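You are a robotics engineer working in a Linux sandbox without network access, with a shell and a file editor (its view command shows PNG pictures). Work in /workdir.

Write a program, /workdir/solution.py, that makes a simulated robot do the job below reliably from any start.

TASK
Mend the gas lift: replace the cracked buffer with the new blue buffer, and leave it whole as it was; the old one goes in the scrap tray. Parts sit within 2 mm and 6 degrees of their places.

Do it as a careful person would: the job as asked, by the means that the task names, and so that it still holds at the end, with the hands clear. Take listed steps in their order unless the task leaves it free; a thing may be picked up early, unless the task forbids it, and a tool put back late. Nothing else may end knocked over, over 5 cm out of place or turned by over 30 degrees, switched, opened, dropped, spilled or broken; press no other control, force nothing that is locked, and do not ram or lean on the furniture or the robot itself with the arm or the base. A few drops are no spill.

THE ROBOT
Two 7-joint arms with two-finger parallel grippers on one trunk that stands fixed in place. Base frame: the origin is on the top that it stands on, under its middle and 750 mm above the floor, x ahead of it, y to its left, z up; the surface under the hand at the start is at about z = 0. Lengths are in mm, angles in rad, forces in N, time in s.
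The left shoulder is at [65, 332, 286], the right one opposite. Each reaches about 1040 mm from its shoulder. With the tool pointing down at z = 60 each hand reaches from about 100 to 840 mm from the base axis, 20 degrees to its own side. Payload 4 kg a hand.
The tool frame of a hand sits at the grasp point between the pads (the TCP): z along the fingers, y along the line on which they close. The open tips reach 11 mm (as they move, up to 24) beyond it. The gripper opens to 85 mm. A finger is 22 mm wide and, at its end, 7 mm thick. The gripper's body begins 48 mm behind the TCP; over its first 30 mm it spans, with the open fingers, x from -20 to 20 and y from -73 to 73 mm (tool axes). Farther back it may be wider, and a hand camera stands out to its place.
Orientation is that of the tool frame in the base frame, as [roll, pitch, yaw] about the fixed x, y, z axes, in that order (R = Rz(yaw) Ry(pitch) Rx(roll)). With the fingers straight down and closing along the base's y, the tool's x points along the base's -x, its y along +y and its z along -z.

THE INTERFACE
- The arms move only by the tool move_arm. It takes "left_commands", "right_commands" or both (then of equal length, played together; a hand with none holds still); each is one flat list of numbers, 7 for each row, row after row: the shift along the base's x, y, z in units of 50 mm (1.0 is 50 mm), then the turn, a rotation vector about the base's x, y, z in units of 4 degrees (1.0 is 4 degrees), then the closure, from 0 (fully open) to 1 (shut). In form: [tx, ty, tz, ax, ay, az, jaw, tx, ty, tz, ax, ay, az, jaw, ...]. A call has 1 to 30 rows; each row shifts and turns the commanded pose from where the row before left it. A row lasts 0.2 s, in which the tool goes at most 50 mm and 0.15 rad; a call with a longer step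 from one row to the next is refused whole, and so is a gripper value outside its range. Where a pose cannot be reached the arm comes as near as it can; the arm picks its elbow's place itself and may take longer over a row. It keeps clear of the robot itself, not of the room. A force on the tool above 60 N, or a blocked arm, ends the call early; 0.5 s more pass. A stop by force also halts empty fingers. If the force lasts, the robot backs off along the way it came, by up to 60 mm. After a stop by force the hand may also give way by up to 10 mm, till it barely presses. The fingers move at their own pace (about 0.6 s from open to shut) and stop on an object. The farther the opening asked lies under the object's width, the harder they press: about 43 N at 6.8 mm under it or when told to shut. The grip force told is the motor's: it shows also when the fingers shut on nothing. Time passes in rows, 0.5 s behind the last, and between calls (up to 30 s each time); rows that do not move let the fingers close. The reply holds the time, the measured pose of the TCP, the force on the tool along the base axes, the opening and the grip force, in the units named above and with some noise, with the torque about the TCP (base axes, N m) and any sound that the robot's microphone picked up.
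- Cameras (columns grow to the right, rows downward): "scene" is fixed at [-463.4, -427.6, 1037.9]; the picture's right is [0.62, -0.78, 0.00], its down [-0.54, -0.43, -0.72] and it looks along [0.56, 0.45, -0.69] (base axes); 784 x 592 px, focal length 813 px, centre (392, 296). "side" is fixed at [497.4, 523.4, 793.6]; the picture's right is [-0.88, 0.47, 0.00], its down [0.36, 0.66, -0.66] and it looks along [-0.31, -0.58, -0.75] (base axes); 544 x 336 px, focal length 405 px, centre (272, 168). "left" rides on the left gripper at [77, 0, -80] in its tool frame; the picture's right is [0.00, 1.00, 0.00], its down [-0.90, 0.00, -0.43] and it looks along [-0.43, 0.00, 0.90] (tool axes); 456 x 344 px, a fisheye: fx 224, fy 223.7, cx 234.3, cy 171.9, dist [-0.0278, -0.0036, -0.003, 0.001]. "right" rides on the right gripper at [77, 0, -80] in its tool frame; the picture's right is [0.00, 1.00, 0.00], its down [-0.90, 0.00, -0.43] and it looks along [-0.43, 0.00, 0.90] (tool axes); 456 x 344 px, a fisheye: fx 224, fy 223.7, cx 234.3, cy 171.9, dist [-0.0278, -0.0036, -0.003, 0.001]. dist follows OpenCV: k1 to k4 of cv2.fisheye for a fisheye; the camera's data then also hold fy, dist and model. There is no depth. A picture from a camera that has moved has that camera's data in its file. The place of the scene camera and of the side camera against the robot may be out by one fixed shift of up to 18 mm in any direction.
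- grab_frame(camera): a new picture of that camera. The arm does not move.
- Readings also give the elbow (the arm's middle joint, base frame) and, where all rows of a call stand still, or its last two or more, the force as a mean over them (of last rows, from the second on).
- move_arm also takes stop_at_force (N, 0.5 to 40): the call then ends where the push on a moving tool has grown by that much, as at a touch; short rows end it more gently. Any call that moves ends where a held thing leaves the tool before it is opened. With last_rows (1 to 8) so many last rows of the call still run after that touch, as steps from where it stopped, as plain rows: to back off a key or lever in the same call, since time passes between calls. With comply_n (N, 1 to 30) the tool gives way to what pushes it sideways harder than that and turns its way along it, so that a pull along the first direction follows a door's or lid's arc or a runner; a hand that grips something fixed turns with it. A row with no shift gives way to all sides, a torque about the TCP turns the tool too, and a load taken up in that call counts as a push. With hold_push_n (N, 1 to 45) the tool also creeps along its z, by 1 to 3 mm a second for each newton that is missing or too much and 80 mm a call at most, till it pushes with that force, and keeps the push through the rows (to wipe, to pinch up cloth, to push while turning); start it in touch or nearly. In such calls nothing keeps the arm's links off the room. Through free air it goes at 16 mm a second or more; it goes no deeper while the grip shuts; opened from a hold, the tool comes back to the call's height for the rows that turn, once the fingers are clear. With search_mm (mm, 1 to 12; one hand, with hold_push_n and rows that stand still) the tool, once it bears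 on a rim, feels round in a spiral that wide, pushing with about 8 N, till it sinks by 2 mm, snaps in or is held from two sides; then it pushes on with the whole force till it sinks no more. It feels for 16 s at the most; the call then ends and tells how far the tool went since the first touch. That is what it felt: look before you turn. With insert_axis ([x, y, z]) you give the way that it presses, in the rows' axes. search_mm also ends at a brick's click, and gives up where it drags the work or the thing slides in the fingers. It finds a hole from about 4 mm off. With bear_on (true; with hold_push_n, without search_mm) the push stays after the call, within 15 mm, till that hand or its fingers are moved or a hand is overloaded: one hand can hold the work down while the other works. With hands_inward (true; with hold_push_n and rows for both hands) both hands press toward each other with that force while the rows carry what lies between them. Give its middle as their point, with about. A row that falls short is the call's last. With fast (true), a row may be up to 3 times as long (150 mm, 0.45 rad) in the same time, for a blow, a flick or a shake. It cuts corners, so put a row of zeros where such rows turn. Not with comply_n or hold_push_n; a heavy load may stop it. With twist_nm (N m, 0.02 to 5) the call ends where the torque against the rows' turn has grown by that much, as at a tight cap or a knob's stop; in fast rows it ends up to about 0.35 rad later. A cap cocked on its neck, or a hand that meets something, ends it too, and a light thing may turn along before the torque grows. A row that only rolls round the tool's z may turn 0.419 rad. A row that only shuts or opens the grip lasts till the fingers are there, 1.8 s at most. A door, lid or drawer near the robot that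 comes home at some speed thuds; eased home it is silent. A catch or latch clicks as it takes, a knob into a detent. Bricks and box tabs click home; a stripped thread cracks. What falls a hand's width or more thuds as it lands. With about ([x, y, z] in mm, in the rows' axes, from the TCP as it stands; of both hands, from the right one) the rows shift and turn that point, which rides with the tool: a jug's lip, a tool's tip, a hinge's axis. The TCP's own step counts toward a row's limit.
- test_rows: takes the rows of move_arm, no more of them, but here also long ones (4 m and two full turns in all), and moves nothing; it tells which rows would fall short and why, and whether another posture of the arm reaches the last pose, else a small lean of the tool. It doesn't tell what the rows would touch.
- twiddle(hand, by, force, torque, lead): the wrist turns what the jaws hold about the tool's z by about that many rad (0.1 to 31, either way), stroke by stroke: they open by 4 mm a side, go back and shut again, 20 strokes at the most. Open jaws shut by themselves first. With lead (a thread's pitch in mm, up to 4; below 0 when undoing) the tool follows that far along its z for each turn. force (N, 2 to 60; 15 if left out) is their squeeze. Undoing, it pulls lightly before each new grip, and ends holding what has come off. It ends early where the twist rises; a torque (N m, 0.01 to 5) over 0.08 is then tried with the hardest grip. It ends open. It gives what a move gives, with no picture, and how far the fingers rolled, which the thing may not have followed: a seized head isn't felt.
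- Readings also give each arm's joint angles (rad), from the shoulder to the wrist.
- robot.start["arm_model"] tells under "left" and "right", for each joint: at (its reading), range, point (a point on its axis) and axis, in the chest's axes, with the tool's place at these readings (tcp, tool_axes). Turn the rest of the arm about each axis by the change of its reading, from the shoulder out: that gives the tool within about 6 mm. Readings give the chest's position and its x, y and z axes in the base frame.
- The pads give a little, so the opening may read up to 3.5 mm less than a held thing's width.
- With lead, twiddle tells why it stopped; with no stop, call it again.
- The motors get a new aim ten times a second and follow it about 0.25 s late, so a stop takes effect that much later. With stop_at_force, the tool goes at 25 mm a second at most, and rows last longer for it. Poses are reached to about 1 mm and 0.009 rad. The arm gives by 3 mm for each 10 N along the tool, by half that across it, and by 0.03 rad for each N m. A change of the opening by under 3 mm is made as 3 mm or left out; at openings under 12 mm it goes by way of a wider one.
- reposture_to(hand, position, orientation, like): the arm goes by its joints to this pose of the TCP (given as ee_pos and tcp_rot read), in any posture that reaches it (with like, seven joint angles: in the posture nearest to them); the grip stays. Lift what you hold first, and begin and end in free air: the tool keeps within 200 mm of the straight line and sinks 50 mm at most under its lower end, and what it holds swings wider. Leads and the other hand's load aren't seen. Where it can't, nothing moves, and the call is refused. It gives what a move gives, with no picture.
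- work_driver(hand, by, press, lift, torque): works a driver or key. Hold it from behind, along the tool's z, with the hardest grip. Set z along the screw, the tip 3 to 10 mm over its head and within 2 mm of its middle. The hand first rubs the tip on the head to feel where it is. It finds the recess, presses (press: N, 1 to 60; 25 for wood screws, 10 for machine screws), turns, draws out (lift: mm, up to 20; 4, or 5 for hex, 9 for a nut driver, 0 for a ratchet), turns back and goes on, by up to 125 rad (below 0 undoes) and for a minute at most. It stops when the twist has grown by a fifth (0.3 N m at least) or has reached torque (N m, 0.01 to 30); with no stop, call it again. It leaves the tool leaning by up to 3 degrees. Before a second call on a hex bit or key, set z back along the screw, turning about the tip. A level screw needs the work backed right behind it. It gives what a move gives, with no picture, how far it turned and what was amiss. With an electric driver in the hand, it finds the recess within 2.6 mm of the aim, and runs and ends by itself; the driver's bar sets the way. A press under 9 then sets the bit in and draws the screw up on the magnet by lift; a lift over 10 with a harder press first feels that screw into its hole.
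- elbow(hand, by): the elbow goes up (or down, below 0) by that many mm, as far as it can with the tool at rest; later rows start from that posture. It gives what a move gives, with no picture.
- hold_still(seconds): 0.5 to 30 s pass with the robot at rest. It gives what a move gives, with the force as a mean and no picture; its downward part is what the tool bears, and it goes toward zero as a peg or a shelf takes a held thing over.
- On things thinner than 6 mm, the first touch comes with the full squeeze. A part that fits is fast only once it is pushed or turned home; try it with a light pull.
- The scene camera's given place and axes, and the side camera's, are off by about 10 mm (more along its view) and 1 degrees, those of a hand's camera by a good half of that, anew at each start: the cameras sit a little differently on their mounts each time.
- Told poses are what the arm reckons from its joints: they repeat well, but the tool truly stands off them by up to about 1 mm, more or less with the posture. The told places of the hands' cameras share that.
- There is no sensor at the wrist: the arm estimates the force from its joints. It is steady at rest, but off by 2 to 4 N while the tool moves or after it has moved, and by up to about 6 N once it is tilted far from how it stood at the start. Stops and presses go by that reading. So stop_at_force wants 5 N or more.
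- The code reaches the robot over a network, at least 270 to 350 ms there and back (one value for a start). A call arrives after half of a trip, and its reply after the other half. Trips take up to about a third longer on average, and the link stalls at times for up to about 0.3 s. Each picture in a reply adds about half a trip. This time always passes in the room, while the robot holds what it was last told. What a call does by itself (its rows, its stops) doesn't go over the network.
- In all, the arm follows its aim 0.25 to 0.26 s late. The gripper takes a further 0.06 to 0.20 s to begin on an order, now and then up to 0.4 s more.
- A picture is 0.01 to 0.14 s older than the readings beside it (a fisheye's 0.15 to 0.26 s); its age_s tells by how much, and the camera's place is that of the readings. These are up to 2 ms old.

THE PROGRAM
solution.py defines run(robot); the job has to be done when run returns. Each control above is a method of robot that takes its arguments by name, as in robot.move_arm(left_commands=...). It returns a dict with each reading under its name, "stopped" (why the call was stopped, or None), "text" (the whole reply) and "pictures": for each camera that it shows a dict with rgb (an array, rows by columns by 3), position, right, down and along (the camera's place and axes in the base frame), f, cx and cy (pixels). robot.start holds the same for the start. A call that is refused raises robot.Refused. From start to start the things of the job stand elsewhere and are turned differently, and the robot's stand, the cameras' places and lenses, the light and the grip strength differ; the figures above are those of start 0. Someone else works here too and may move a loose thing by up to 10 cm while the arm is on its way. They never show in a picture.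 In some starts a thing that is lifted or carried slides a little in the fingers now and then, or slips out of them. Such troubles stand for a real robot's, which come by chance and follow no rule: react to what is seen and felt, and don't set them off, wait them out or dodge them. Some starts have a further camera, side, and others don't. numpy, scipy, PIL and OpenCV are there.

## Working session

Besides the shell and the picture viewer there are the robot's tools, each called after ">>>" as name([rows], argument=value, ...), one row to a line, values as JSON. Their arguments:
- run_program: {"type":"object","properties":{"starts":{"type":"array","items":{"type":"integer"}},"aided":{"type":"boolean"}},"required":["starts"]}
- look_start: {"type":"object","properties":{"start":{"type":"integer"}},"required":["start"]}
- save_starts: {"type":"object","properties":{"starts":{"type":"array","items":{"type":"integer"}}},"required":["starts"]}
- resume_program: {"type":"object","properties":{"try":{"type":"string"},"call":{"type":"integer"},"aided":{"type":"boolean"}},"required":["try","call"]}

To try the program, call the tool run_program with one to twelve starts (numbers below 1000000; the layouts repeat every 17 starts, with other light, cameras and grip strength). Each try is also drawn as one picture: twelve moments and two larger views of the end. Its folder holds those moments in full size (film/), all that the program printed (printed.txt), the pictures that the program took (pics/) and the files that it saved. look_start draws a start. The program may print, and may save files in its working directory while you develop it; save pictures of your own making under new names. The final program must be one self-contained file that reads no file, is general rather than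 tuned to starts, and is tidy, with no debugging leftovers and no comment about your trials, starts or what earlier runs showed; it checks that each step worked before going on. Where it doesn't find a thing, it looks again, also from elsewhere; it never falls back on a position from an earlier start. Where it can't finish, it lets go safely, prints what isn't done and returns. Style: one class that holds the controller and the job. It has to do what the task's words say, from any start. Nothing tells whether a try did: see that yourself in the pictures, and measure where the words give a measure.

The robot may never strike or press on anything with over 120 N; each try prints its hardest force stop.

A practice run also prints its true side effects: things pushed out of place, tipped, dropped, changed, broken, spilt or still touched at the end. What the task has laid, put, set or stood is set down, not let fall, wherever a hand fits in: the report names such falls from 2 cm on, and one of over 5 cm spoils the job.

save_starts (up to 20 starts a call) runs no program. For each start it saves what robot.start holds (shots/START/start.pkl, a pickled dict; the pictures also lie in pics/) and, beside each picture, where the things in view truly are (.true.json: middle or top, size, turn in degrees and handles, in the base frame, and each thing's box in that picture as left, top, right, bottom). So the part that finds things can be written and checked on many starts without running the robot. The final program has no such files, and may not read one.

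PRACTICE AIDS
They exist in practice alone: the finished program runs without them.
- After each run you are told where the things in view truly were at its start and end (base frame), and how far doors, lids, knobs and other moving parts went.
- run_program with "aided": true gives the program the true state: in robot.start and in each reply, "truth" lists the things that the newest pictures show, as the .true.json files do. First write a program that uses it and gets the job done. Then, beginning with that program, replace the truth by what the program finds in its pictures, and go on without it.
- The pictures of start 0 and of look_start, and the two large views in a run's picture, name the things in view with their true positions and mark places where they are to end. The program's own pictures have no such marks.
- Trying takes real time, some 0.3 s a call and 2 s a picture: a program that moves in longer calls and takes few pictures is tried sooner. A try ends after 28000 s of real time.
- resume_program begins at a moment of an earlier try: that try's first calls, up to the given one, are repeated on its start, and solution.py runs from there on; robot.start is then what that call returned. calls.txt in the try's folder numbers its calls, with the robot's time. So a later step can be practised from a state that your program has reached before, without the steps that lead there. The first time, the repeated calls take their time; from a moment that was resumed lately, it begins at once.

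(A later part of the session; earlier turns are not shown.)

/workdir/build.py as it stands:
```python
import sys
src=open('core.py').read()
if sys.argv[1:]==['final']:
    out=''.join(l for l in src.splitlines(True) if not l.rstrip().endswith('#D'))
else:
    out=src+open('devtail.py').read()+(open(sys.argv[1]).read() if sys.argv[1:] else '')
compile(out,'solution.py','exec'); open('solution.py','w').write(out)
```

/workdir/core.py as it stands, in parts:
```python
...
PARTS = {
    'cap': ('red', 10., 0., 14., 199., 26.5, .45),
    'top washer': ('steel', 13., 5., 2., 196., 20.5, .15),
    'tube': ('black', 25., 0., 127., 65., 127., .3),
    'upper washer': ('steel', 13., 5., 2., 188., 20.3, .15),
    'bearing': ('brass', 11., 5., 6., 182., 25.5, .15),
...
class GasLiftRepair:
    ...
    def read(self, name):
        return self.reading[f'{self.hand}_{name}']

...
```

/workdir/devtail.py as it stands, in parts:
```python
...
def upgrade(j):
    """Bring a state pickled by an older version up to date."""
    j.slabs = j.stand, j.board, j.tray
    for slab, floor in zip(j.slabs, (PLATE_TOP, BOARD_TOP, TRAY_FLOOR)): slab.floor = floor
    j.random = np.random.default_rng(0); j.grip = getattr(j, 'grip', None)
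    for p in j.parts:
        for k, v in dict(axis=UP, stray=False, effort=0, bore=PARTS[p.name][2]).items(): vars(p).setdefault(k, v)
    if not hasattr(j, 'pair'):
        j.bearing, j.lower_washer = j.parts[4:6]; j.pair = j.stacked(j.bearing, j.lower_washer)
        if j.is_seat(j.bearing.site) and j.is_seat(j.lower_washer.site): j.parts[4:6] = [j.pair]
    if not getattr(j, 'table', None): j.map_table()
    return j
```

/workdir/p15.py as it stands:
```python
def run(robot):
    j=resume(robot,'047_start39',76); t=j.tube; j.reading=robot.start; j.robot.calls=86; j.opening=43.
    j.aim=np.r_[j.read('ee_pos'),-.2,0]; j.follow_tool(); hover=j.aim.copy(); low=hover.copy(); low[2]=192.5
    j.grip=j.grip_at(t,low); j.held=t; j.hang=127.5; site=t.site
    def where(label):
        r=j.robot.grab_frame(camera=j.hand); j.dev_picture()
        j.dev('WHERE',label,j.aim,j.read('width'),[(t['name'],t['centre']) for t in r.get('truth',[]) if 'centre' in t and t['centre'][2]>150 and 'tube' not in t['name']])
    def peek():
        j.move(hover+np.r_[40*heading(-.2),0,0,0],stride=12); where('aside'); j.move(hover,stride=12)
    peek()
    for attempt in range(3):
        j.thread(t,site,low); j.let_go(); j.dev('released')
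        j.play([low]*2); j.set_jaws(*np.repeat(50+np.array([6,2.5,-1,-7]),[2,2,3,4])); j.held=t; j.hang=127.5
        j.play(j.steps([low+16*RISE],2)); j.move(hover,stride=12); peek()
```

```bash
cd /workdir && sed -n 930,1390p core.py
```

```text
            self.dev('peg', self.site(self.board, xy, 0).spot, score, blue)  #D
            if score > .14 and blue < .3:
                kind = self.pegs if score > .28 and len(self.pegs) < 5 else self.pins
                kind.append(self.site(self.board, xy, PEG_SEAT, PEG_TOP, True))
        self.map_table()
        for site in self.guesses(self.new_buffer, view)[:1]:
            self.new_buffer.site = self.sight(self.new_buffer, site, view)

    def map_table(self):
        """Notes where the first views showed the bare table top, and how far it is from there to tall things."""
        cells = grid(self.stand.pose, 480, 5)
        green = np.max([colour_map([view], 'green', at_height(cells, 0)) for view in self.views], 0) > .5
        bare = cv2.morphologyEx(np.uint8(green), cv2.MORPH_CLOSE, np.ones((2, 2), np.uint8)) > 0
        low = bare | (np.min([beyond(slab, cells) for slab in self.slabs], 0) < 25)
        self.table = SimpleNamespace(cells=cells, bare=bare, headroom=distances(low) - distances(~low))

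    def headroom(self, points):
        pixels = (np.reshape(points, (1, -1, 2)) - self.table.cells[0, 0])[..., ::-1] / 5
        return sample(self.table.headroom, pixels, cv2.INTER_LINEAR)[0]

    def ground(self, xy):
        """The site on whatever lies under a point: the stand's plate, the board, the tray or the table."""
        for slab in self.slabs:
            if beyond(slab, xy) < 0:
                return self.site(slab, xy, slab.floor, TRAY_RIM * (slab is self.tray))
        return self.site(None, xy, 0.)

    def floors(self, points):
        return np.max([slab.floor * (beyond(slab, points) < 0) for slab in self.slabs], 0)

    def match(self, part, site, view):
        """The best place for a part at about a site, how well its rims match there, and the pixels of its face."""
        span = .75 if self.is_seat(site) else 3 if site.pinned else max(7.5, .6 * part.radius)
        xy, score = match_rims(view, self.where(site), site.z, part.rims, span)
        return xy, score, project(view, part.face + at_height(xy, site.z))

    def sight(self, part, site, view):
        """The site of a part that shows at or near this one, or None."""
        xy, score, face = self.match(part, site, view)
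        self.dev('sight', part.name, 'seat' if self.is_seat(site) else site.z, xy - self.where(site), score, colour_share(view, part.colour, face))  #D
        enough = .3 if part.colour != 'steel' else .7 if site.pinned else .55
        if score < .15 or colour_share(view, part.colour, face) < enough:
            return None
        if part.colour == 'brass' and not shows_balls(view, face):
            self.dev('no balls')  #D
            return None
        return site if self.is_seat(site) else self.site(site.base, xy, site.z, site.top, site.pinned)

    def guesses(self, part, view):
        """The sites in a view where a part may be, the likeliest first."""
        metal, obstacles = part.colour in METALS, self.obstacles()
        places = find_circles(view, part.radius, 5 + part.rims[0][1]) if metal else find_blobs(view, part)
        sites = []
        for site in map(self.ground, places):
            xy = self.where(site)
            clear = clear_line(view.eye, at_height(xy, site.z + min(part.height, 30)), obstacles)
            if clear > 4 and self.headroom(xy) > 0 and (part.colour != self.tray.colour or beyond(self.tray, xy) > 15):
                sites.append(site)
        if not metal:
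            return sites[:3]
        sites += self.free_pegs(part) if part.colour == 'steel' else []
        matches = [self.match(part, site, view) for site in sites]
        scores = np.array([score / (1 + (colour_share(view, part.colour, face) < .5)) for _, score, face in matches])
        self.dev('guesses', part.name, scores)  #D
        return [sites[index] for index in np.argsort(-scores)[:3] if scores[index] > .2]

    def examine(self, part, site):
        """Looks closely for a part at about a site. Notes where it is and how it lies, if it is there."""
        xy, z = self.where(site), max(site.top, site.z + part.height) + FINGER + HOVER
        upright_only = part.colour in METALS or site.z >= PEG_SEAT
        if upright_only or part is self.tube:
            view = self.overlook(xy, z)
            if site.pinned:
                self.track(site.base, view)
            part.site, part.axis = self.sight(part, site, view), UP
            if upright_only or part.site:
                return
        views = [self.overlook(xy + way * heading(self.work_yaw + np.pi / 2), max(z, 100)) for way in (-55, 55)]
        tips = [(0, 0), (np.pi / 2, np.pi / 2)] + [(1.15, 1.5)] * (part is self.tube)
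        fits = [fit_shape(views, part, xy, self.floors, tip) for tip in tips]
        score, middle, axis = fits[np.argmax([fit[0] - .025 * rank for rank, fit in enumerate(fits)])]
        self.dev('shape', part.name, np.array([fit[0] for fit in fits]), middle, axis)  #D
        if score < .35:
            return
        if not part.bore:
            axis = axis * self.closed_way(part, middle, axis, views)
        site = self.ground(middle[:2])
        part.site, part.axis = self.site(site.base, middle[:2], middle[2] - depth(part, axis), site.top), axis

    def closed_way(self, part, middle, axis, views):
        """1 if an axis points to the closed end of the cap or the tube, else -1."""
        if axis[2] == 1:
            first, other = np.mean([openness(view, part, middle, axis) for view in views]), 1
        else:
            first, other = (openness(self.overlook((middle + (part.height / 2 + 40) * end)[:2], middle[2] + 75,
                                                   np.arctan2(-end[1], -end[0])), part, middle, end)
                            for end in (axis, -axis))
        self.dev('openness', first, float(other))  #D
        return 1 if first < other else -1

    def search(self, part):
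        """Yields the sites where a lost part may be: first where it is likely, then from views all over the table."""
        yield from part.leads
        part.stray = True
        if part is self.pair:
            return
        if part is self.tube:
            yield self.site(self.stand, self.where(self.rod), ROD_TOP + 2 - part.height, ROD_TOP)
        around = self.stand.pose[:2] + min(150 + 7 * part.effort, 320) * heading(np.arange(6) * np.pi / 3 + part.effort)
        tried = []
        for xy in (self.stand.pose[:2], self.board.pose[:2], self.tray.pose[:2], *around):
            try:
                view = self.overlook(xy, CRUISE[0] + 20)
            except RuntimeError:
                continue
            for slab in self.slabs:
                self.track(slab, view)
            for site in self.guesses(part, view):
                if all(np.linalg.norm(self.where(site) - place) > 10 for place in tried):
                    tried.append(self.where(site))
                    yield site

    def find(self, part):
        self.opening = FULL_OPENING
        for site in self.search(part):
            self.examine(part, site)
            if part.site:
                fallen = self.is_tipped(part) or self.is_flat(part, part.site)
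                part.stray = (part.stray or fallen) and not part.site.pinned
                return
        if part is self.pair:
            self.parts[4:5] = self.bearing, self.lower_washer
            self.lower_washer.leads = part.leads
            return
        for other in self.loose_parts():
            other.stray |= self.covers(other, part)
        raise RuntimeError(f'the {part.name} was not found')

    def covers(self, other, part):
        """Whether another part stands where a lost one is expected."""
        if part.site or not part.leads or not other.site or other.site.pinned:
            return False
        return np.linalg.norm(self.where(other.site) - self.where(part.leads[0])) < other.radius

    # Places for parts

    def room(self, xy, but=None):
        """The distance from a point to the nearest thing."""
        things = self.obstacles(but)
        return (np.linalg.norm(things[:, :2] - xy, axis=1) - things[:, 2]).min()

    def free_pegs(self, part):
        """The pegs with room for a part round them."""
        return [peg for peg in self.pegs if all(
            np.linalg.norm(self.where(peg) - self.where(other.site)) > other.radius + part.radius + 6
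            for other in self.loose_parts() if other is not part)]

    def parking(self, part):
        """Free places where a part can wait: pegs for washers, the table for the tube, else the bare board.

        The greasy washer may cling inside the tube and drop when that is set down. So the tube is first stood
        over the cap, whose top catches the washer where the fingers can get round it.
        """
        if self.is_tipped(part):
            return self.free_table(part)
        if part is self.old_buffer:
            return [self.ground(self.tray.pose[:2])]
        if part is self.tube:
            catcher = self.cap.site
            if self.is_seat(self.greasy_washer.site) and catcher and (
                    self.room(self.where(catcher), self.cap) > part.radius + 3):
                return [self.site(catcher.base, self.where(catcher), catcher.z, catcher.z + self.cap.height + 2)]
            return self.free_table(part)
        if part.colour == 'steel' or part is self.pair:
            return self.free_pegs(part)
        cells = self.board.pose[:2] + grid((0, 0), 70, 5).reshape(-1, 2) @ spin(self.board.pose[2]).T
        rooms = np.array([self.room(xy) for xy in cells])
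        costs = [self.strain(np.r_[xy, 35, self.work_yaw, 0], 150 if part is self.cap else 40) + .2 * max(42 - room, 0)
                 + 50 * (room < part.radius + 7) + 50 * (part is self.cap and room < 31)
                 for xy, room in zip(cells, rooms)]
        return self.best_of(self.board, BOARD_TOP, 40, cells, costs)

    def free_table(self, part):
        cells, free = self.table.cells, self.table.bare.copy()
        for slab in self.slabs:
            free[beyond(slab, cells) < 0] = False
        for other in self.loose_parts():
            free[np.linalg.norm(cells - self.where(other.site), axis=-1) < 50] &= other is part and self.is_tipped(part)
        room, headroom = (field[::4, ::4].ravel() for field in (distances(free), self.table.headroom))
        cells = cells[::4, ::4].reshape(-1, 2)[room > 50]
        cramped = (np.maximum(95 - room, 0) + 1.5 * np.maximum(125 - headroom, 0))[room > 50]
        posts = np.array([self.shoulder[:2], self.other_shoulder[:2], (0, 0)])
        costs = [self.strain(np.r_[xy, FINGER, self.work_yaw, 0], 300) + .05 * lack
                 + .03 * max(240 - np.linalg.norm(xy - posts, axis=1).min(), 0)
                 + .003 * np.linalg.norm(xy - self.stand.pose[:2]) for xy, lack in zip(cells, cramped)]
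        return self.best_of(None, 0., 70, cells, costs)

    def best_of(self, base, z, apart, cells, costs):
        """Sites at the cheapest few cells that lie well apart."""
        chosen = []
        for index in np.argsort(costs):
            if len(chosen) < 3 and costs[index] < min(costs) + 4 and all(
                    np.linalg.norm(cells[index] - xy) > apart for xy in chosen):
                chosen.append(cells[index])
        self.dev('sites', np.array(chosen), min(costs))  #D
        return [self.site(base, xy, z) for xy in chosen]

    # Handling

    def look_at(self, site):
        """A view from above a site. It is an error if the thing that bears the site has been moved."""
        view, expected = self.look(), self.where(site)
        if site.base and not (self.track(site.base, view) and np.linalg.norm(self.where(site) - expected) < 25):
            raise RuntimeError(f'the {site.base.name} is not where it was')
        return view

    def pick(self, part, pose):
        """Grips a part and lifts it. A flat washer often escapes; it is then left for another try."""
        width, flat = self.grip_at(part, pose).width, self.is_flat(part, part.site)
        self.opening = self.opening_for(width)
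        self.travel(pose + self.lift_at(part, part.site) * RISE, part.stray)
        view = self.look() if part.stray else self.look_at(part.site)
        site, part.leads = part.site, [part.site]
        if not self.is_tipped(part):
            site = part.site = self.sight(part, site, view)
        if site is None:
            raise RuntimeError(f'the {part.name} is not where it was')
        pose = self.grasp_pose(part, *pose[3:])
        offset = [0, np.median(self.jaw_middles)]
        above = np.r_[pose[:2] + (self.aim - np.r_[view.tool, 0, 0])[:2] - spin(pose[3]) @ offset, self.aim[2:]]
        self.play(self.steps([above - 8 * RISE], 10))
        if self.feel_down(pose[2] - 3 * flat, [pose[2] - 2 * (not flat)]):
            if self.aim[2] > pose[2] + 3:
                part.site = part.site if site.pinned else None
                raise RuntimeError(f'something is in the way of the {part.name}')
            self.play([self.aim + (-1 if flat else 1.3) * RISE])
        self.set_jaws(*np.repeat(width + np.array([3, -1, -5] if flat else [6, 2.5, -1, -7]),
                                 [2, 2, 4] if flat else [2, 2, 3, 4]))
        self.dev('grip', part.name, self.read('width'), self.read('finger_force'), self.read('force'), self.read('ee_pos') - pose[:3], offset)  #D
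        too_wide = self.read('width') > width + 1.5
        if too_wide or self.read('width') < max(width - 3.5, self.opening + 2):
            if flat:
                self.set_jaws(*[self.opening_for(width)] * 3)
                self.move(above, stride=10)
                return
            part.trim = np.clip(part.trim + (.9 if too_wide else -.9), -1.8, 1.8)
            part.site = part.site if site.pinned else None
            raise RuntimeError(f'the {part.name} was not gripped')
        self.grip = self.grip_at(part, np.r_[pose[:2], self.aim[2:]])
        self.held, self.hang, part.site, part.leads = part, self.aim[2] - site.z, None, [site]
        self.lift(part, site)

    def lift(self, part, site):
        """Lifts the gripped part off its site. If the cracked buffer clings to it, it is set back for another try."""
        start = self.aim
        self.play(self.steps([start + 16 * RISE], 1 if part is self.cap else 2))
        self.dev('lifted', self.read('force'), self.read('ee_pos') - self.aim[:3])  #D
        on_buffer = site.z == self.lower_washer.seat and self.is_seat(self.old_buffer.site)
        if on_buffer and part.effort < PATIENCE / 4 and not self.buffer_stays():
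            self.feel_down(start[2] - 4, [start[2]])
            self.let_go()
            part.site = site
        self.move(start + self.lift_at(part, site) * RISE, stride=12)

    def buffer_stays(self):
        """Whether the foot of the cracked buffer still shows at its seat, on the camera's side."""
        self.move(self.aim)
        view, buffer = self.look(), self.old_buffer
        foot = self.where(buffer.site) - .8 * buffer.radius * heading(self.aim[3] + np.linspace(-.5, .5, 9))
        self.dev('foot', colour_share(view, buffer.colour, project(view, at_height(foot[None], buffer.seat + 2))))  #D
        return colour_share(view, buffer.colour, project(view, at_height(foot[None], buffer.seat + 2))) > .4

    def in_hand(self, view):
        """Where the held part is seen between the fingers, and whether it still sits as it was gripped."""
        part, turn, z = self.held, spin(self.aim[3]), view.tool[2] - self.hang
        gripped = (view.tool + tool_axes(self.aim) @ self.grip.middle)[:2]
        if self.is_tipped(part):
            return gripped, False
        xy, score = match_rims(view, gripped, z, part.rims, 9)
        along, across = (xy - gripped) @ turn
        self.dev('in hand', part.name, along, across, score, self.read('width'))  #D
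        if score < .17 or abs(across) > 3.2 or along < -2.6:
            return gripped, False
        self.jaw_middles.append(across)
        return gripped + turn @ [along, np.median(self.jaw_middles)], along < 3.5

    def put(self, part, site, pose):
        pose = self.put_pose(part, self.grip, site, *pose[3:])
        self.hang, part.leads = pose[2] - site.z, [site, *part.leads[:1]]
        self.travel(pose + self.lift_at(part, site) * RISE, self.is_tipped(part))
        view = self.look_at(site)
        xy, true_grip = self.in_hand(view)
        if self.is_seat(site) and not true_grip:
            raise RuntimeError(f'the {part.name} has slid in the fingers')
        pose[:2] = self.where(site) + view.tool[:2] - xy
        self.play(self.steps([pose + (self.aim[2] - pose[2] - 8) * RISE], 10))
        if site.pinned:
            self.thread(part, site, pose)
        elif not self.feel_down(pose[2] - 12, [pose[2]]) or self.aim[2] > pose[2] + 16:
            raise RuntimeError(f'the {part.name} did not come down on free ground')
        self.let_go()
        doubtful = not site.pinned and (part.stray or not true_grip)
        part.site, part.leads, part.stray = site, [site], False
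        washer = self.greasy_washer
        if part is self.tube and not site.pinned and self.is_seat(washer.site):
            under = self.site(site.base, self.where(site), site.z + self.cap.height * bool(site.top))
            washer.site, washer.leads = None, [under, washer.site]
        self.move(self.aim + self.lift_at(part, site) * RISE, stride=12)
        part.site = None if doubtful else self.sight(part, site, self.look_at(site))

    def thread(self, part, site, pose):
        """Lowers the held part over the rod or a peg, down to the pose, feeling for the hole where it catches."""
        entry = site.top + self.hang - (125 if part is self.tube else 0)
        slack = 3 if self.is_seat(site) else 4.5
        for attempt in range(3):
            if attempt:
                self.press(8, search_mm=4, insert_axis=[0, 0, -1])
            if self.aim[2] > pose[2] + slack:
                self.feel_down(pose[2] - 8, [entry, pose[2]])
            short = self.read('ee_pos')[2] - pose[2]
            self.dev('down', attempt, short, self.aim[2] - entry, self.read('force'))  #D
            if -5 < short < slack:
                return
            if short < 0:
                break
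        raise RuntimeError(f'the {part.name} did not go down to its place')

    def let_go(self):
        self.held, self.hang = None, FINGER
        self.set_jaws(*np.repeat([self.grip.width + 3, self.opening_for(self.grip.width)], 3))

    def carry(self, part, targets):
        """Brings a part, which may be in the hand already, to the handiest of the targets."""
        target, start, end = self.plan(part, targets)
        if not self.held:
            self.heard = []
            self.pick(part, start)
        if self.held:
            self.put(part, target, end)

    def cap_is_fast(self):
        return [sound for sound in self.heard if sound != 'thud'][-1:] == ['snap']

    def press_cap(self):
        """Presses the cap home with the shut fingers. If it won't snap, it is taken off to be set on anew."""
        site = self.cap.site
        poses = [self.grasp_pose(self.cap, yaw, 0) for yaw in self.yaws(12)]
        yaw = self.easiest(self.cap, site, 0, poses, self.work_yaw)[0][1][3]
        top = site.z + self.cap.height + FINGER
        self.opening = 0.
        self.travel(np.r_[self.where(site), top + HOVER, yaw, 0])
        self.look_at(site)
        self.move(np.r_[self.where(site), top + 12, yaw, 0], stride=10)
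        for attempt in range(2):
            if not self.cap_is_fast() and self.feel_down(top - 6, [top, top + 1]):
                self.dev('cap top', self.aim[2] - top)  #D
                self.press(45)
                self.dev('pressed', self.aim[2] - top, self.read('force'))  #D
                self.move(np.r_[self.where(site), top + 12, yaw, 0], stride=10)
        self.move(np.r_[self.where(site), top + HOVER, yaw, 0], stride=10)
        if not self.cap_is_fast():
            self.carry(self.cap, self.parking(self.cap))
            raise RuntimeError('the cap did not snap home')

    def back_off(self):
        """Rises clear of everything after a mishap, and looks where the stand, the board and the tray are."""
        if not self.held:
            self.set_jaws(*[min(self.opening + 18, FULL_OPENING)] * 4)
        over_rod = np.linalg.norm(self.aim[:2] - self.stand.pose[:2]) < 60
        pose = np.r_[self.aim[:2], ROD_TOP + HOVER + self.hang if over_rod else CRUISE[0], self.aim[3:]]
        while not over_rod and pose[2] > self.aim[2] + 40 and not self.reachable([pose]):
            pose[2] -= 30
        self.move(pose, stride=12)
        view = self.look()
        for thing in self.slabs:
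            self.track(thing, view)

    # The job

    def to_fit(self):
        """The parts that still have to go on the rod, from the bottom up."""
        return [part for part in self.parts[::-1] if part is not self.old_buffer and not self.is_seat(part.site)]

    def next_step(self):
        """The part to see to next and what to do with it, from where all parts are; None when all is done."""
        def bring(part, targets):
            return part, lambda: self.carry(part, targets(part))

        if self.held:
            return bring(self.held, self.parking)
        if self.covers(self.tube, self.greasy_washer):
            return bring(self.tube, self.free_table)
        for part in (self.tube, *self.parts):
            if part.site is None:
                return part, lambda: self.find(part)
            if part.stray:
                return bring(part, self.parking)
        if self.old_buffer.site.base is not self.tray:
            return bring(next(part for part in self.parts if self.is_seat(part.site) or part is self.old_buffer),
                         self.parking)
        for part in self.to_fit():
            return bring(part, lambda _: [self.seat(part)])
        return None if self.cap_is_fast() else (self.cap, self.press_cap)

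    def prepare(self):
        self.survey()
        self.choose_arm()
        self.calibrate()
        self.map_board()

    def mend(self):
        shaken = False
        while step := self.next_step():
            part, action = step
            part.effort += 1
            if part.effort > PATIENCE:
                raise RuntimeError(f'all tries with the {part.name} have failed')
            try:
                if shaken:
                    shaken = False
                    self.back_off()
                else:
                    action()
            except (RuntimeError, self.robot.Refused) as mishap:
                self.dev('MISHAP', mishap, self.read('width'), self.aim)  #D
                self.robot.grab_frame(camera=self.hand); self.dev_picture()  #D
                print(f'Trying again because {mishap}.')
                part.effort += 2
                part.stray |= part is self.held
                shaken = True
        self.move(self.aim + 40 * RISE)

    def give_up(self):
        """Sets down what is held, wherever the hand is, and rises clear."""
        try:
            if self.held:
                self.feel_down(self.hang - 5, [self.hang])
                self.let_go()
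            self.back_off()
        except (RuntimeError, self.robot.Refused) as trouble:
            print(f'The hand may not be clear: {trouble}.')

    def left_to_do(self):
        jobs = ['put the cracked buffer in the scrap tray'] * (
            self.old_buffer.site is None or self.old_buffer.site.base is not self.tray)
        jobs += [f'fit the {part.name}' for part in self.to_fit()]
        return ', '.join(jobs or ['press the cap home'])

    def run(self):
        try:
            self.prepare()
            self.mend()
            print('The gas lift is mended.')
        except (RuntimeError, self.robot.Refused) as trouble:
            if self.rod:
                self.give_up()
            print(f'Stopped because {trouble}. Not done: {self.left_to_do()}.')


def run(robot):
    GasLiftRepair(robot).run()
```

```bash
cd /workdir && python3 - <<'E'
s=open('devtail.py').read()
s=s.replace("bore=PARTS[p.name][2])","bore=PARTS.get(p.name,(0,0,5.))[2])")
open('devtail.py','w').write(s)
E
python3 build.py p15.py; grep -n "" runs/047_start39/calls.txt | sed -n 74,112p | cut -c1-200; sed -n 1,200p runs/047_start39/log.txt | grep -n -E " c(7[4-9]|8[0-9]|9[0-9]|10[0-9]|11[0-9]) " | cut -c1-200
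```

```text
74:74 131.7 s move_arm
75:75 133.7 s move_arm
76:76 134.1 s grab_frame
77:77 134.8 s test_rows
78:78 135.2 s test_rows
79:79 141.1 s move_arm
80:80 141.5 s grab_frame
81:81 142.8 s move_arm
82:82 149.6 s move_arm
83:83 153.5 s move_arm
84:84 157.0 s move_arm
85:85 159.5 s move_arm
86:86 163.6 s move_arm
87:87 163.9 s test_rows
88:88 169.0 s move_arm
89:89 169.4 s grab_frame
90:90 170.7 s move_arm
91:91 174.7 s move_arm
92:92 177.2 s move_arm
93:93 179.5 s move_arm
94:94 179.9 s grab_frame
95:95 180.8 s test_rows
96:96 181.2 s test_rows
97:97 182.9 s move_arm
98:98 183.3 s grab_frame
99:99 184.5 s move_arm
100:100 188.0 s move_arm
101:101 191.5 s move_arm
102:102 194.0 s move_arm
103:103 196.0 s move_arm
104:104 196.4 s test_rows
105:105 201.4 s move_arm
106:106 201.8 s grab_frame
107:107 203.1 s move_arm
108:108 207.2 s move_arm
109:109 209.9 s move_arm
110:110 212.1 s move_arm
111:111 212.5 s grab_frame
112:112 213.2 s test_rows
42:134 c76 p15 track peg board [-0.04 0.13 0.00] 0.56
43:134 c76 p15 sight top washer 18.00 [0.20 0.55] 0.37 1.00
44:134 c76 p15 STEP tube
45:134 c77 p15 plan tube 0.00 [178.11 119.11 192.00 -0.20 0.00] [360.07 -143.54 136.00 -0.20 0.00]
46:141 c80 p16 track stand [-0.11 0.19 -0.00] 0.85
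47:141 c80 p16 sight tube seat [0.20 -0.20] 0.65 1.00
48:157 c84 p16 grip tube 49.20 28.10 [-0.1, -0.6, 1.8] [0.00 -0.29 0.50] [0, np.float64(-0.1208638723893251)]
49:160 c85 p16 lifted [-0.1, 0.2, -4.3] [0.07 -0.20 0.10]
50:169 c89 p17 track peg board [-0.43 -1.01 0.00] 0.56
51:169 c89 p17 in hand tube 1.39 -0.33 0.40 49.20
52:175 c91 p17 touch [0.90]
53:180 c94 p18 track peg board [0.22 -0.04 0.00] 0.52
54:180 c94 p18 sight tube 9.00 [0.20 0.75] 0.65 1.00
55:180 c94 p18 STEP tube
56:180 c94 p18 sites [358.19 118.85 298.19 78.85 378.19 198.85] 0.54
57:180 c95 p18 plan tube 0.00 [360.07 -143.83 136.00 -0.20 0.00] [358.19 118.85 127.00 -0.20 0.00]
58:183 c98 p19 track peg board [0.00 -0.16 0.00] 0.56
59:183 c98 p19 sight tube 9.00 [0.00 0.00] 0.63 1.00
60:192 c101 p19 grip tube 49.20 28.90 [-0.7, 0.0, 0.6] [0.21 -0.03 0.50] [0, np.float64(-0.2417277447786502)]
61:194 c102 p19 lifted [-0.3, -0.4, -2.0] [0.23 -0.37 -0.20]
62:201 c106 p20 in hand tube 0.00 0.00 0.40 49.20
63:207 c108 p20 touch [0.40]
64:212 c111 p21 sight tube 0.00 [0.95 0.95] 0.52 1.00
65:212 c111 p21 STEP upper washer
66:219 c115 p22 sight upper washer 23.00 [-7.05 1.95] 0.24 0.00
67:226 c119 p23 track stand [0.14 -0.35 0.00] 0.91
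68:226 c119 p23 sight upper washer seat [-1.55 0.75] 0.19 0.96
69:226 c119 p23 STEP upper washer
```

>>> resume_program(try="047_start39", call=86, aided=true)

```text
start 39: the program crashed; ended at 182 s after 5 calls; force stops 0; side effects: gl tube is still touched; picture: runs/049_start39/film.png
truly, at the start (base frame, mm): gas lift stand middle [179.0, 119.0, 105.0], turned -111.0 degrees; blue buffer middle [231.0, -175.0, 18.0], turned 152.0 degrees; outer tube middle [179.0, 119.0, 130.0], turned -111.0 degrees; thrust washer middle [179.0, 119.0, 197.0], turned -111.0 degrees; retaining cap middle [179.0, 119.0, 206.0], turned -111.0 degrees; scrap top [276.0, 282.0, 4.0], turned -90.0 degrees; gas lift leaflet middle [563.0, 48.0, 133.0], turned -96.0 degrees; peg board middle [295.0, -90.0, 13.0], turned -90.0 degrees
truly, at the end (base frame, mm): gas lift stand middle [179.0, 119.0, 105.0], turned -111.0 degrees; blue buffer middle [231.0, -175.0, 18.0], turned 152.0 degrees; outer tube middle [178.0, 119.0, 124.0], turned -111.0 degrees; thrust washer middle [355.0, -90.0, 19.0], turned -113.0 degrees; retaining cap middle [361.0, -145.0, 16.0], turned -115.0 degrees; scrap top [276.0, 282.0, 4.0], turned -90.0 degrees; scrap tray middle [276.0, 282.0, 15.0], turned -90.0 degrees; peg board middle [295.0, -90.0, 13.0], turned -90.0 degrees; gas lift leaflet middle [563.0, 48.0, 133.0], turned -96.0 degrees
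Traceback (most recent call last):
  File "solution.py", line 1467, in run
    j.thread(t,site,low); j.let_go(); j.dev('released')
    ~~~~~~~~^^^^^^^^^^^^
  File "solution.py", line 1255, in thread
    raise RuntimeError(f'the {part.name} did not go down to its place')
RuntimeError: the tube did not go down to its place
```

```bash
cd /workdir && cat runs/049_start39/log.txt | cut -c1-300; ls runs/049_start39/pics; cat mont.py
```

```text
166 c88 p1 WHERE aside [216.90 110.85 364.10 -0.20 0.00] 49.20 [('thrust washer', [178.0, 119.0, 181.0]), ('thrust washer', [218.0, 111.0, 361.0])]
182 c91 p1 down 0 -6.20 -27.00 [1.2, -0.4, 1.8]
113_right.json
113_right.png
import sys, cv2, numpy as np
def mont(files, out, cols=3, scale=1.0, labels=None):
    ims=[cv2.imread(f) if isinstance(f,str) else f for f in files]
    ims=[cv2.resize(i,None,fx=scale,fy=scale,interpolation=cv2.INTER_CUBIC if scale>1 else cv2.INTER_AREA) for i in ims]
    h=max(i.shape[0] for i in ims); w=max(i.shape[1] for i in ims)
    rows=(len(ims)+cols-1)//cols
    M=np.zeros((rows*h,cols*w,3),np.uint8)
    for k,i in enumerate(ims):
        r,c=divmod(k,cols)
        M[r*h:r*h+i.shape[0],c*w:c*w+i.shape[1]]=i
        l=labels[k] if labels else (files[k][-28:] if isinstance(files[k],str) else str(k))
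        cv2.putText(M,l,(c*w+3,r*h+14),0,0.45,(0,255,255),1)
    cv2.imwrite(out,M)
if __name__=='__main__':
    mont(sys.argv[4:],sys.argv[1],int(sys.argv[2]),float(sys.argv[3]))
```

View /workdir/runs/049_start39/pics/113_right.png

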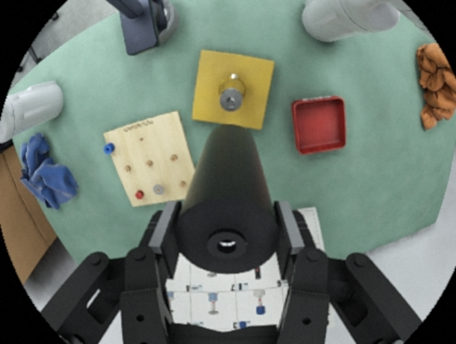

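```bash
cd /workdir && ls runs/049_start39 runs/049_start39/film; ls runs/047_start39/pics | head -60; cat runs/049_start39/calls.txt | tail -8; cat runs/049_start39/printed.txt
```

```text
runs/049_start39:
calls.txt
film
film.png
log.txt
pics
poses.txt
printed.txt
solution.py

runs/049_start39/film:
00_160s.png
01_160s.png
02_169s.png
03_169s.png
04_169s.png
05_169s.png
06_182s.png
07_182s.png
08_182s.png
09_182s.png
10_182s.png
11_182s.png
000_left.json
000_left.png
000_right.json
000_right.png
000_scene.json
000_scene.png
000_side.json
000_side.png
008_right.json
008_right.png
013_right.json
013_right.png
018_right.json
018_right.png
022_right.json
022_right.png
027_right.json
027_right.png
032_right.json
032_right.png
037_right.json
037_right.png
043_right.json
043_right.png
048_right.json
048_right.png
059_right.json
059_right.png
070_right.json
070_right.png
075_right.json
075_right.png
080_right.json
080_right.png
090_right.json
090_right.png
096_right.json
096_right.png
101_right.json
101_right.png
113_right.json
113_right.png
119_right.json
119_right.png
123_right.json
123_right.png
132_right.json
132_right.png
138_right.json
138_right.png
143_right.json
143_right.png
148_right.json
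148_right.png
152_right.json
152_right.png
156_right.json
156_right.png
160_right.json
160_right.png
84 157.0 s move_arm
85 159.5 s move_arm
86 163.6 s move_arm
87 166.0 s move_arm
88 166.3 s grab_frame
89 168.8 s move_arm
90 175.6 s move_arm
91 182.1 s move_arm
Traceback (most recent call last):
  File "solution.py", line 1467, in run
    j.thread(t,site,low); j.let_go(); j.dev('released')
    ~~~~~~~~^^^^^^^^^^^^
  File "solution.py", line 1255, in thread
    raise RuntimeError(f'the {part.name} did not go down to its place')
RuntimeError: the tube did not go down to its place
```

```bash
cd /workdir && wc -l core.py && cat off.py && cat ds.py && cat pdrop.py && cat lg.sh
```

```text
1390 core.py
import glob, json, importlib.util, numpy as np, cv2, ast
from mont import mont
np.set_printoptions(precision=2, suppress=True, linewidth=200)
from core import *
def pics(run):
    F=sorted(f for f in glob.glob(f'runs/{run}/pics/*.png') if not f.split('/')[-1].startswith('000'))
    return F
import functools
@functools.lru_cache(None)
def cast(run,cam): return colour_cast({'rgb':cv2.imread(f'runs/{run}/pics/000_{cam}.png')[...,::-1]})
def parts(): return {n:GasLiftRepair.part(n,*d) for n,d in PARTS.items()}
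def load(run,n):
    P=[eval(l,{"np":np}) for l in open(f'runs/{run}/poses.txt')][n-1]
    f=pics(run)[n-1]; j=json.load(open(f[:-4]+'.json'))
    j['rgb']=cv2.imread(f)[...,::-1].copy(); v=as_view(j,cast(run,P[1]))
    v.tool=v.eye+v.axes@np.array([0,.9042*77-.4272*80,.4272*77+.9042*80])
    v=remounted(v,np.array(P[2])); v.aim=np.array(P[3]); v.hang=P[4]; v.held=P[5]; v.q=P[6]; v.elbow=P[7]
    return v
def crop(v,X,half=45,k=4,pts=None):
    im=cv2.resize(np.uint8(v.rgb.clip(0,255))[...,::-1],None,fx=k,fy=k,interpolation=cv2.INTER_CUBIC)
    if pts is not None:
        for a in project(v,pts): cv2.circle(im,tuple(((a+.5)*k-.5).round().astype(int)),1,(255,0,255),-1)
    im=cv2.copyMakeBorder(im,*[half*k]*4,cv2.BORDER_CONSTANT)
    x,y=(project(v,np.array(X,float))*k).astype(int); return im[max(y,0):y+2*half*k,max(x,0):x+2*half*k].copy()
def circ(xy,z,rims,n=32):
    return np.concatenate([at_height(np.array(xy)+r*heading(np.linspace(0,2*np.pi,n,endpoint=False)),z+h) for r,h,_ in rims])
import json,pickle,re,functools
from off import *
STARTS=(0,1,2,3,4,5,7,8,10,12,15)
KIND={'blue buffer':'new buffer','cracked buffer':'cracked buffer','retaining cap':'cap','outer tube':'tube','ball bearing':'bearing','thrust washer':'top washer'}
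src=open('devtail.py').read(); exec(src[src.index('def upgrade'):])
class J(GasLiftRepair):
    def dev(self,*a): pass
def job(run,call=None):
    j=J.__new__(J); start,j.views=pickle.load(open(f'runs/{run}/first.pkl','rb'))
    with open(f'runs/{run}/states.pkl','rb') as f:
        while True:
            c,S=pickle.load(f)
            if call is None or c==call: break
    vars(j).update(S); j.robot=SimpleNamespace(start=start); return upgrade(j)
def items(s):
    run=f'033_start{s}'; L=open(f'runs/{run}/log.txt').read(); out=[]
    for t in json.load(open(f'runs/{run}/truth.json')):
        ps=[int(m[0]) for m in re.findall(r'p(\d+) NEAR (.*?) \[(.*?)\]',L) if m[1]==t['name'] and np.allclose(np.array(m[2].split(),float),t['centre'])]
        out.append((t,ps))
    return run,[int(p) for p in re.findall(r'p(\d+) FAR',L)],out
NAMES={'new buffer':'blue buffer','cracked buffer':'cracked buffer','cap':'retaining cap','tube':'outer tube','bearing':'ball bearing'}
class _Spy(_Counting):
    truth=()
    def __getattr__(self,name):
        def call(**kw):
            self.calls+=1; r=getattr(self.inner,name)(**kw)
            if name=='grab_frame': self.truth=r.get('truth',[])
            return r
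        return call
class _Drop(_Dev):
    drop=None; until=None
    def spy(self):
        c=self.robot.calls; st=self.robot.start; self.robot=_Spy(self.robot.inner); self.robot.calls=c; self.robot.start=st
    def told(self,part): return [(np.round(t['centre'],1).tolist(),t['tilt']) for t in self.robot.truth if t['name']==NAMES.get(part.name,'thrust washer')]
    def examine(self,part,site):
        super().examine(part,site)
        self.dev('EXAM',part.name,self.where(site),'->',*((self.middle(part),part.axis) if part.site else (None,)),'TRUE',self.told(part))
    def wants_drop(self,part): return False
    def travel(self,goal,gently=False):
        if self.held and self.wants_drop(self.held):
            way=self.steps(self.route(self.aim,goal,self.hang),35)+[goal]*3
            k=int(self.random.uniform(.1,.8)*len(way)); way=way[:k+5]
            if len(way)>30: self.play(way[:-30]); k-=len(way)-30; way=way[-30:]
            rows=self.rows(way)
            for r in rows[max(k-1,0):]: r[6]=1-(self.grip.width+12)/85
            self.drive(rows+[[0]*6+self.rows([self.aim])[0][6:]]*0); self.aim=way[-1].copy(); self.axes=tool_axes(self.aim); self.follow_tool()
            self.set_jaws(*[self.opening]*5); self.dev('DROP',self.held.name,way[min(k+1,len(way)-1)]); self.check_grip()
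        super().travel(goal,gently)
    def next_step(self):
        if self.until and self.until(): return None
        return super().next_step()
    def settled(self): return not self.held and all(p.site and not p.stray and not self.is_tipped(p) and not self.is_flat(p,p.site) for p in self.parts)
grep -v "track\|peg \[\|sites\|lifted\|STEP\|guesses\|calibration\|rod offset\| arm \| fold \|survey" $1/log.txt | sed 's/\.\([0-9]\)[0-9]/.\1/g; s/\.0\b//g' | cut -c1-${2:-200}
```

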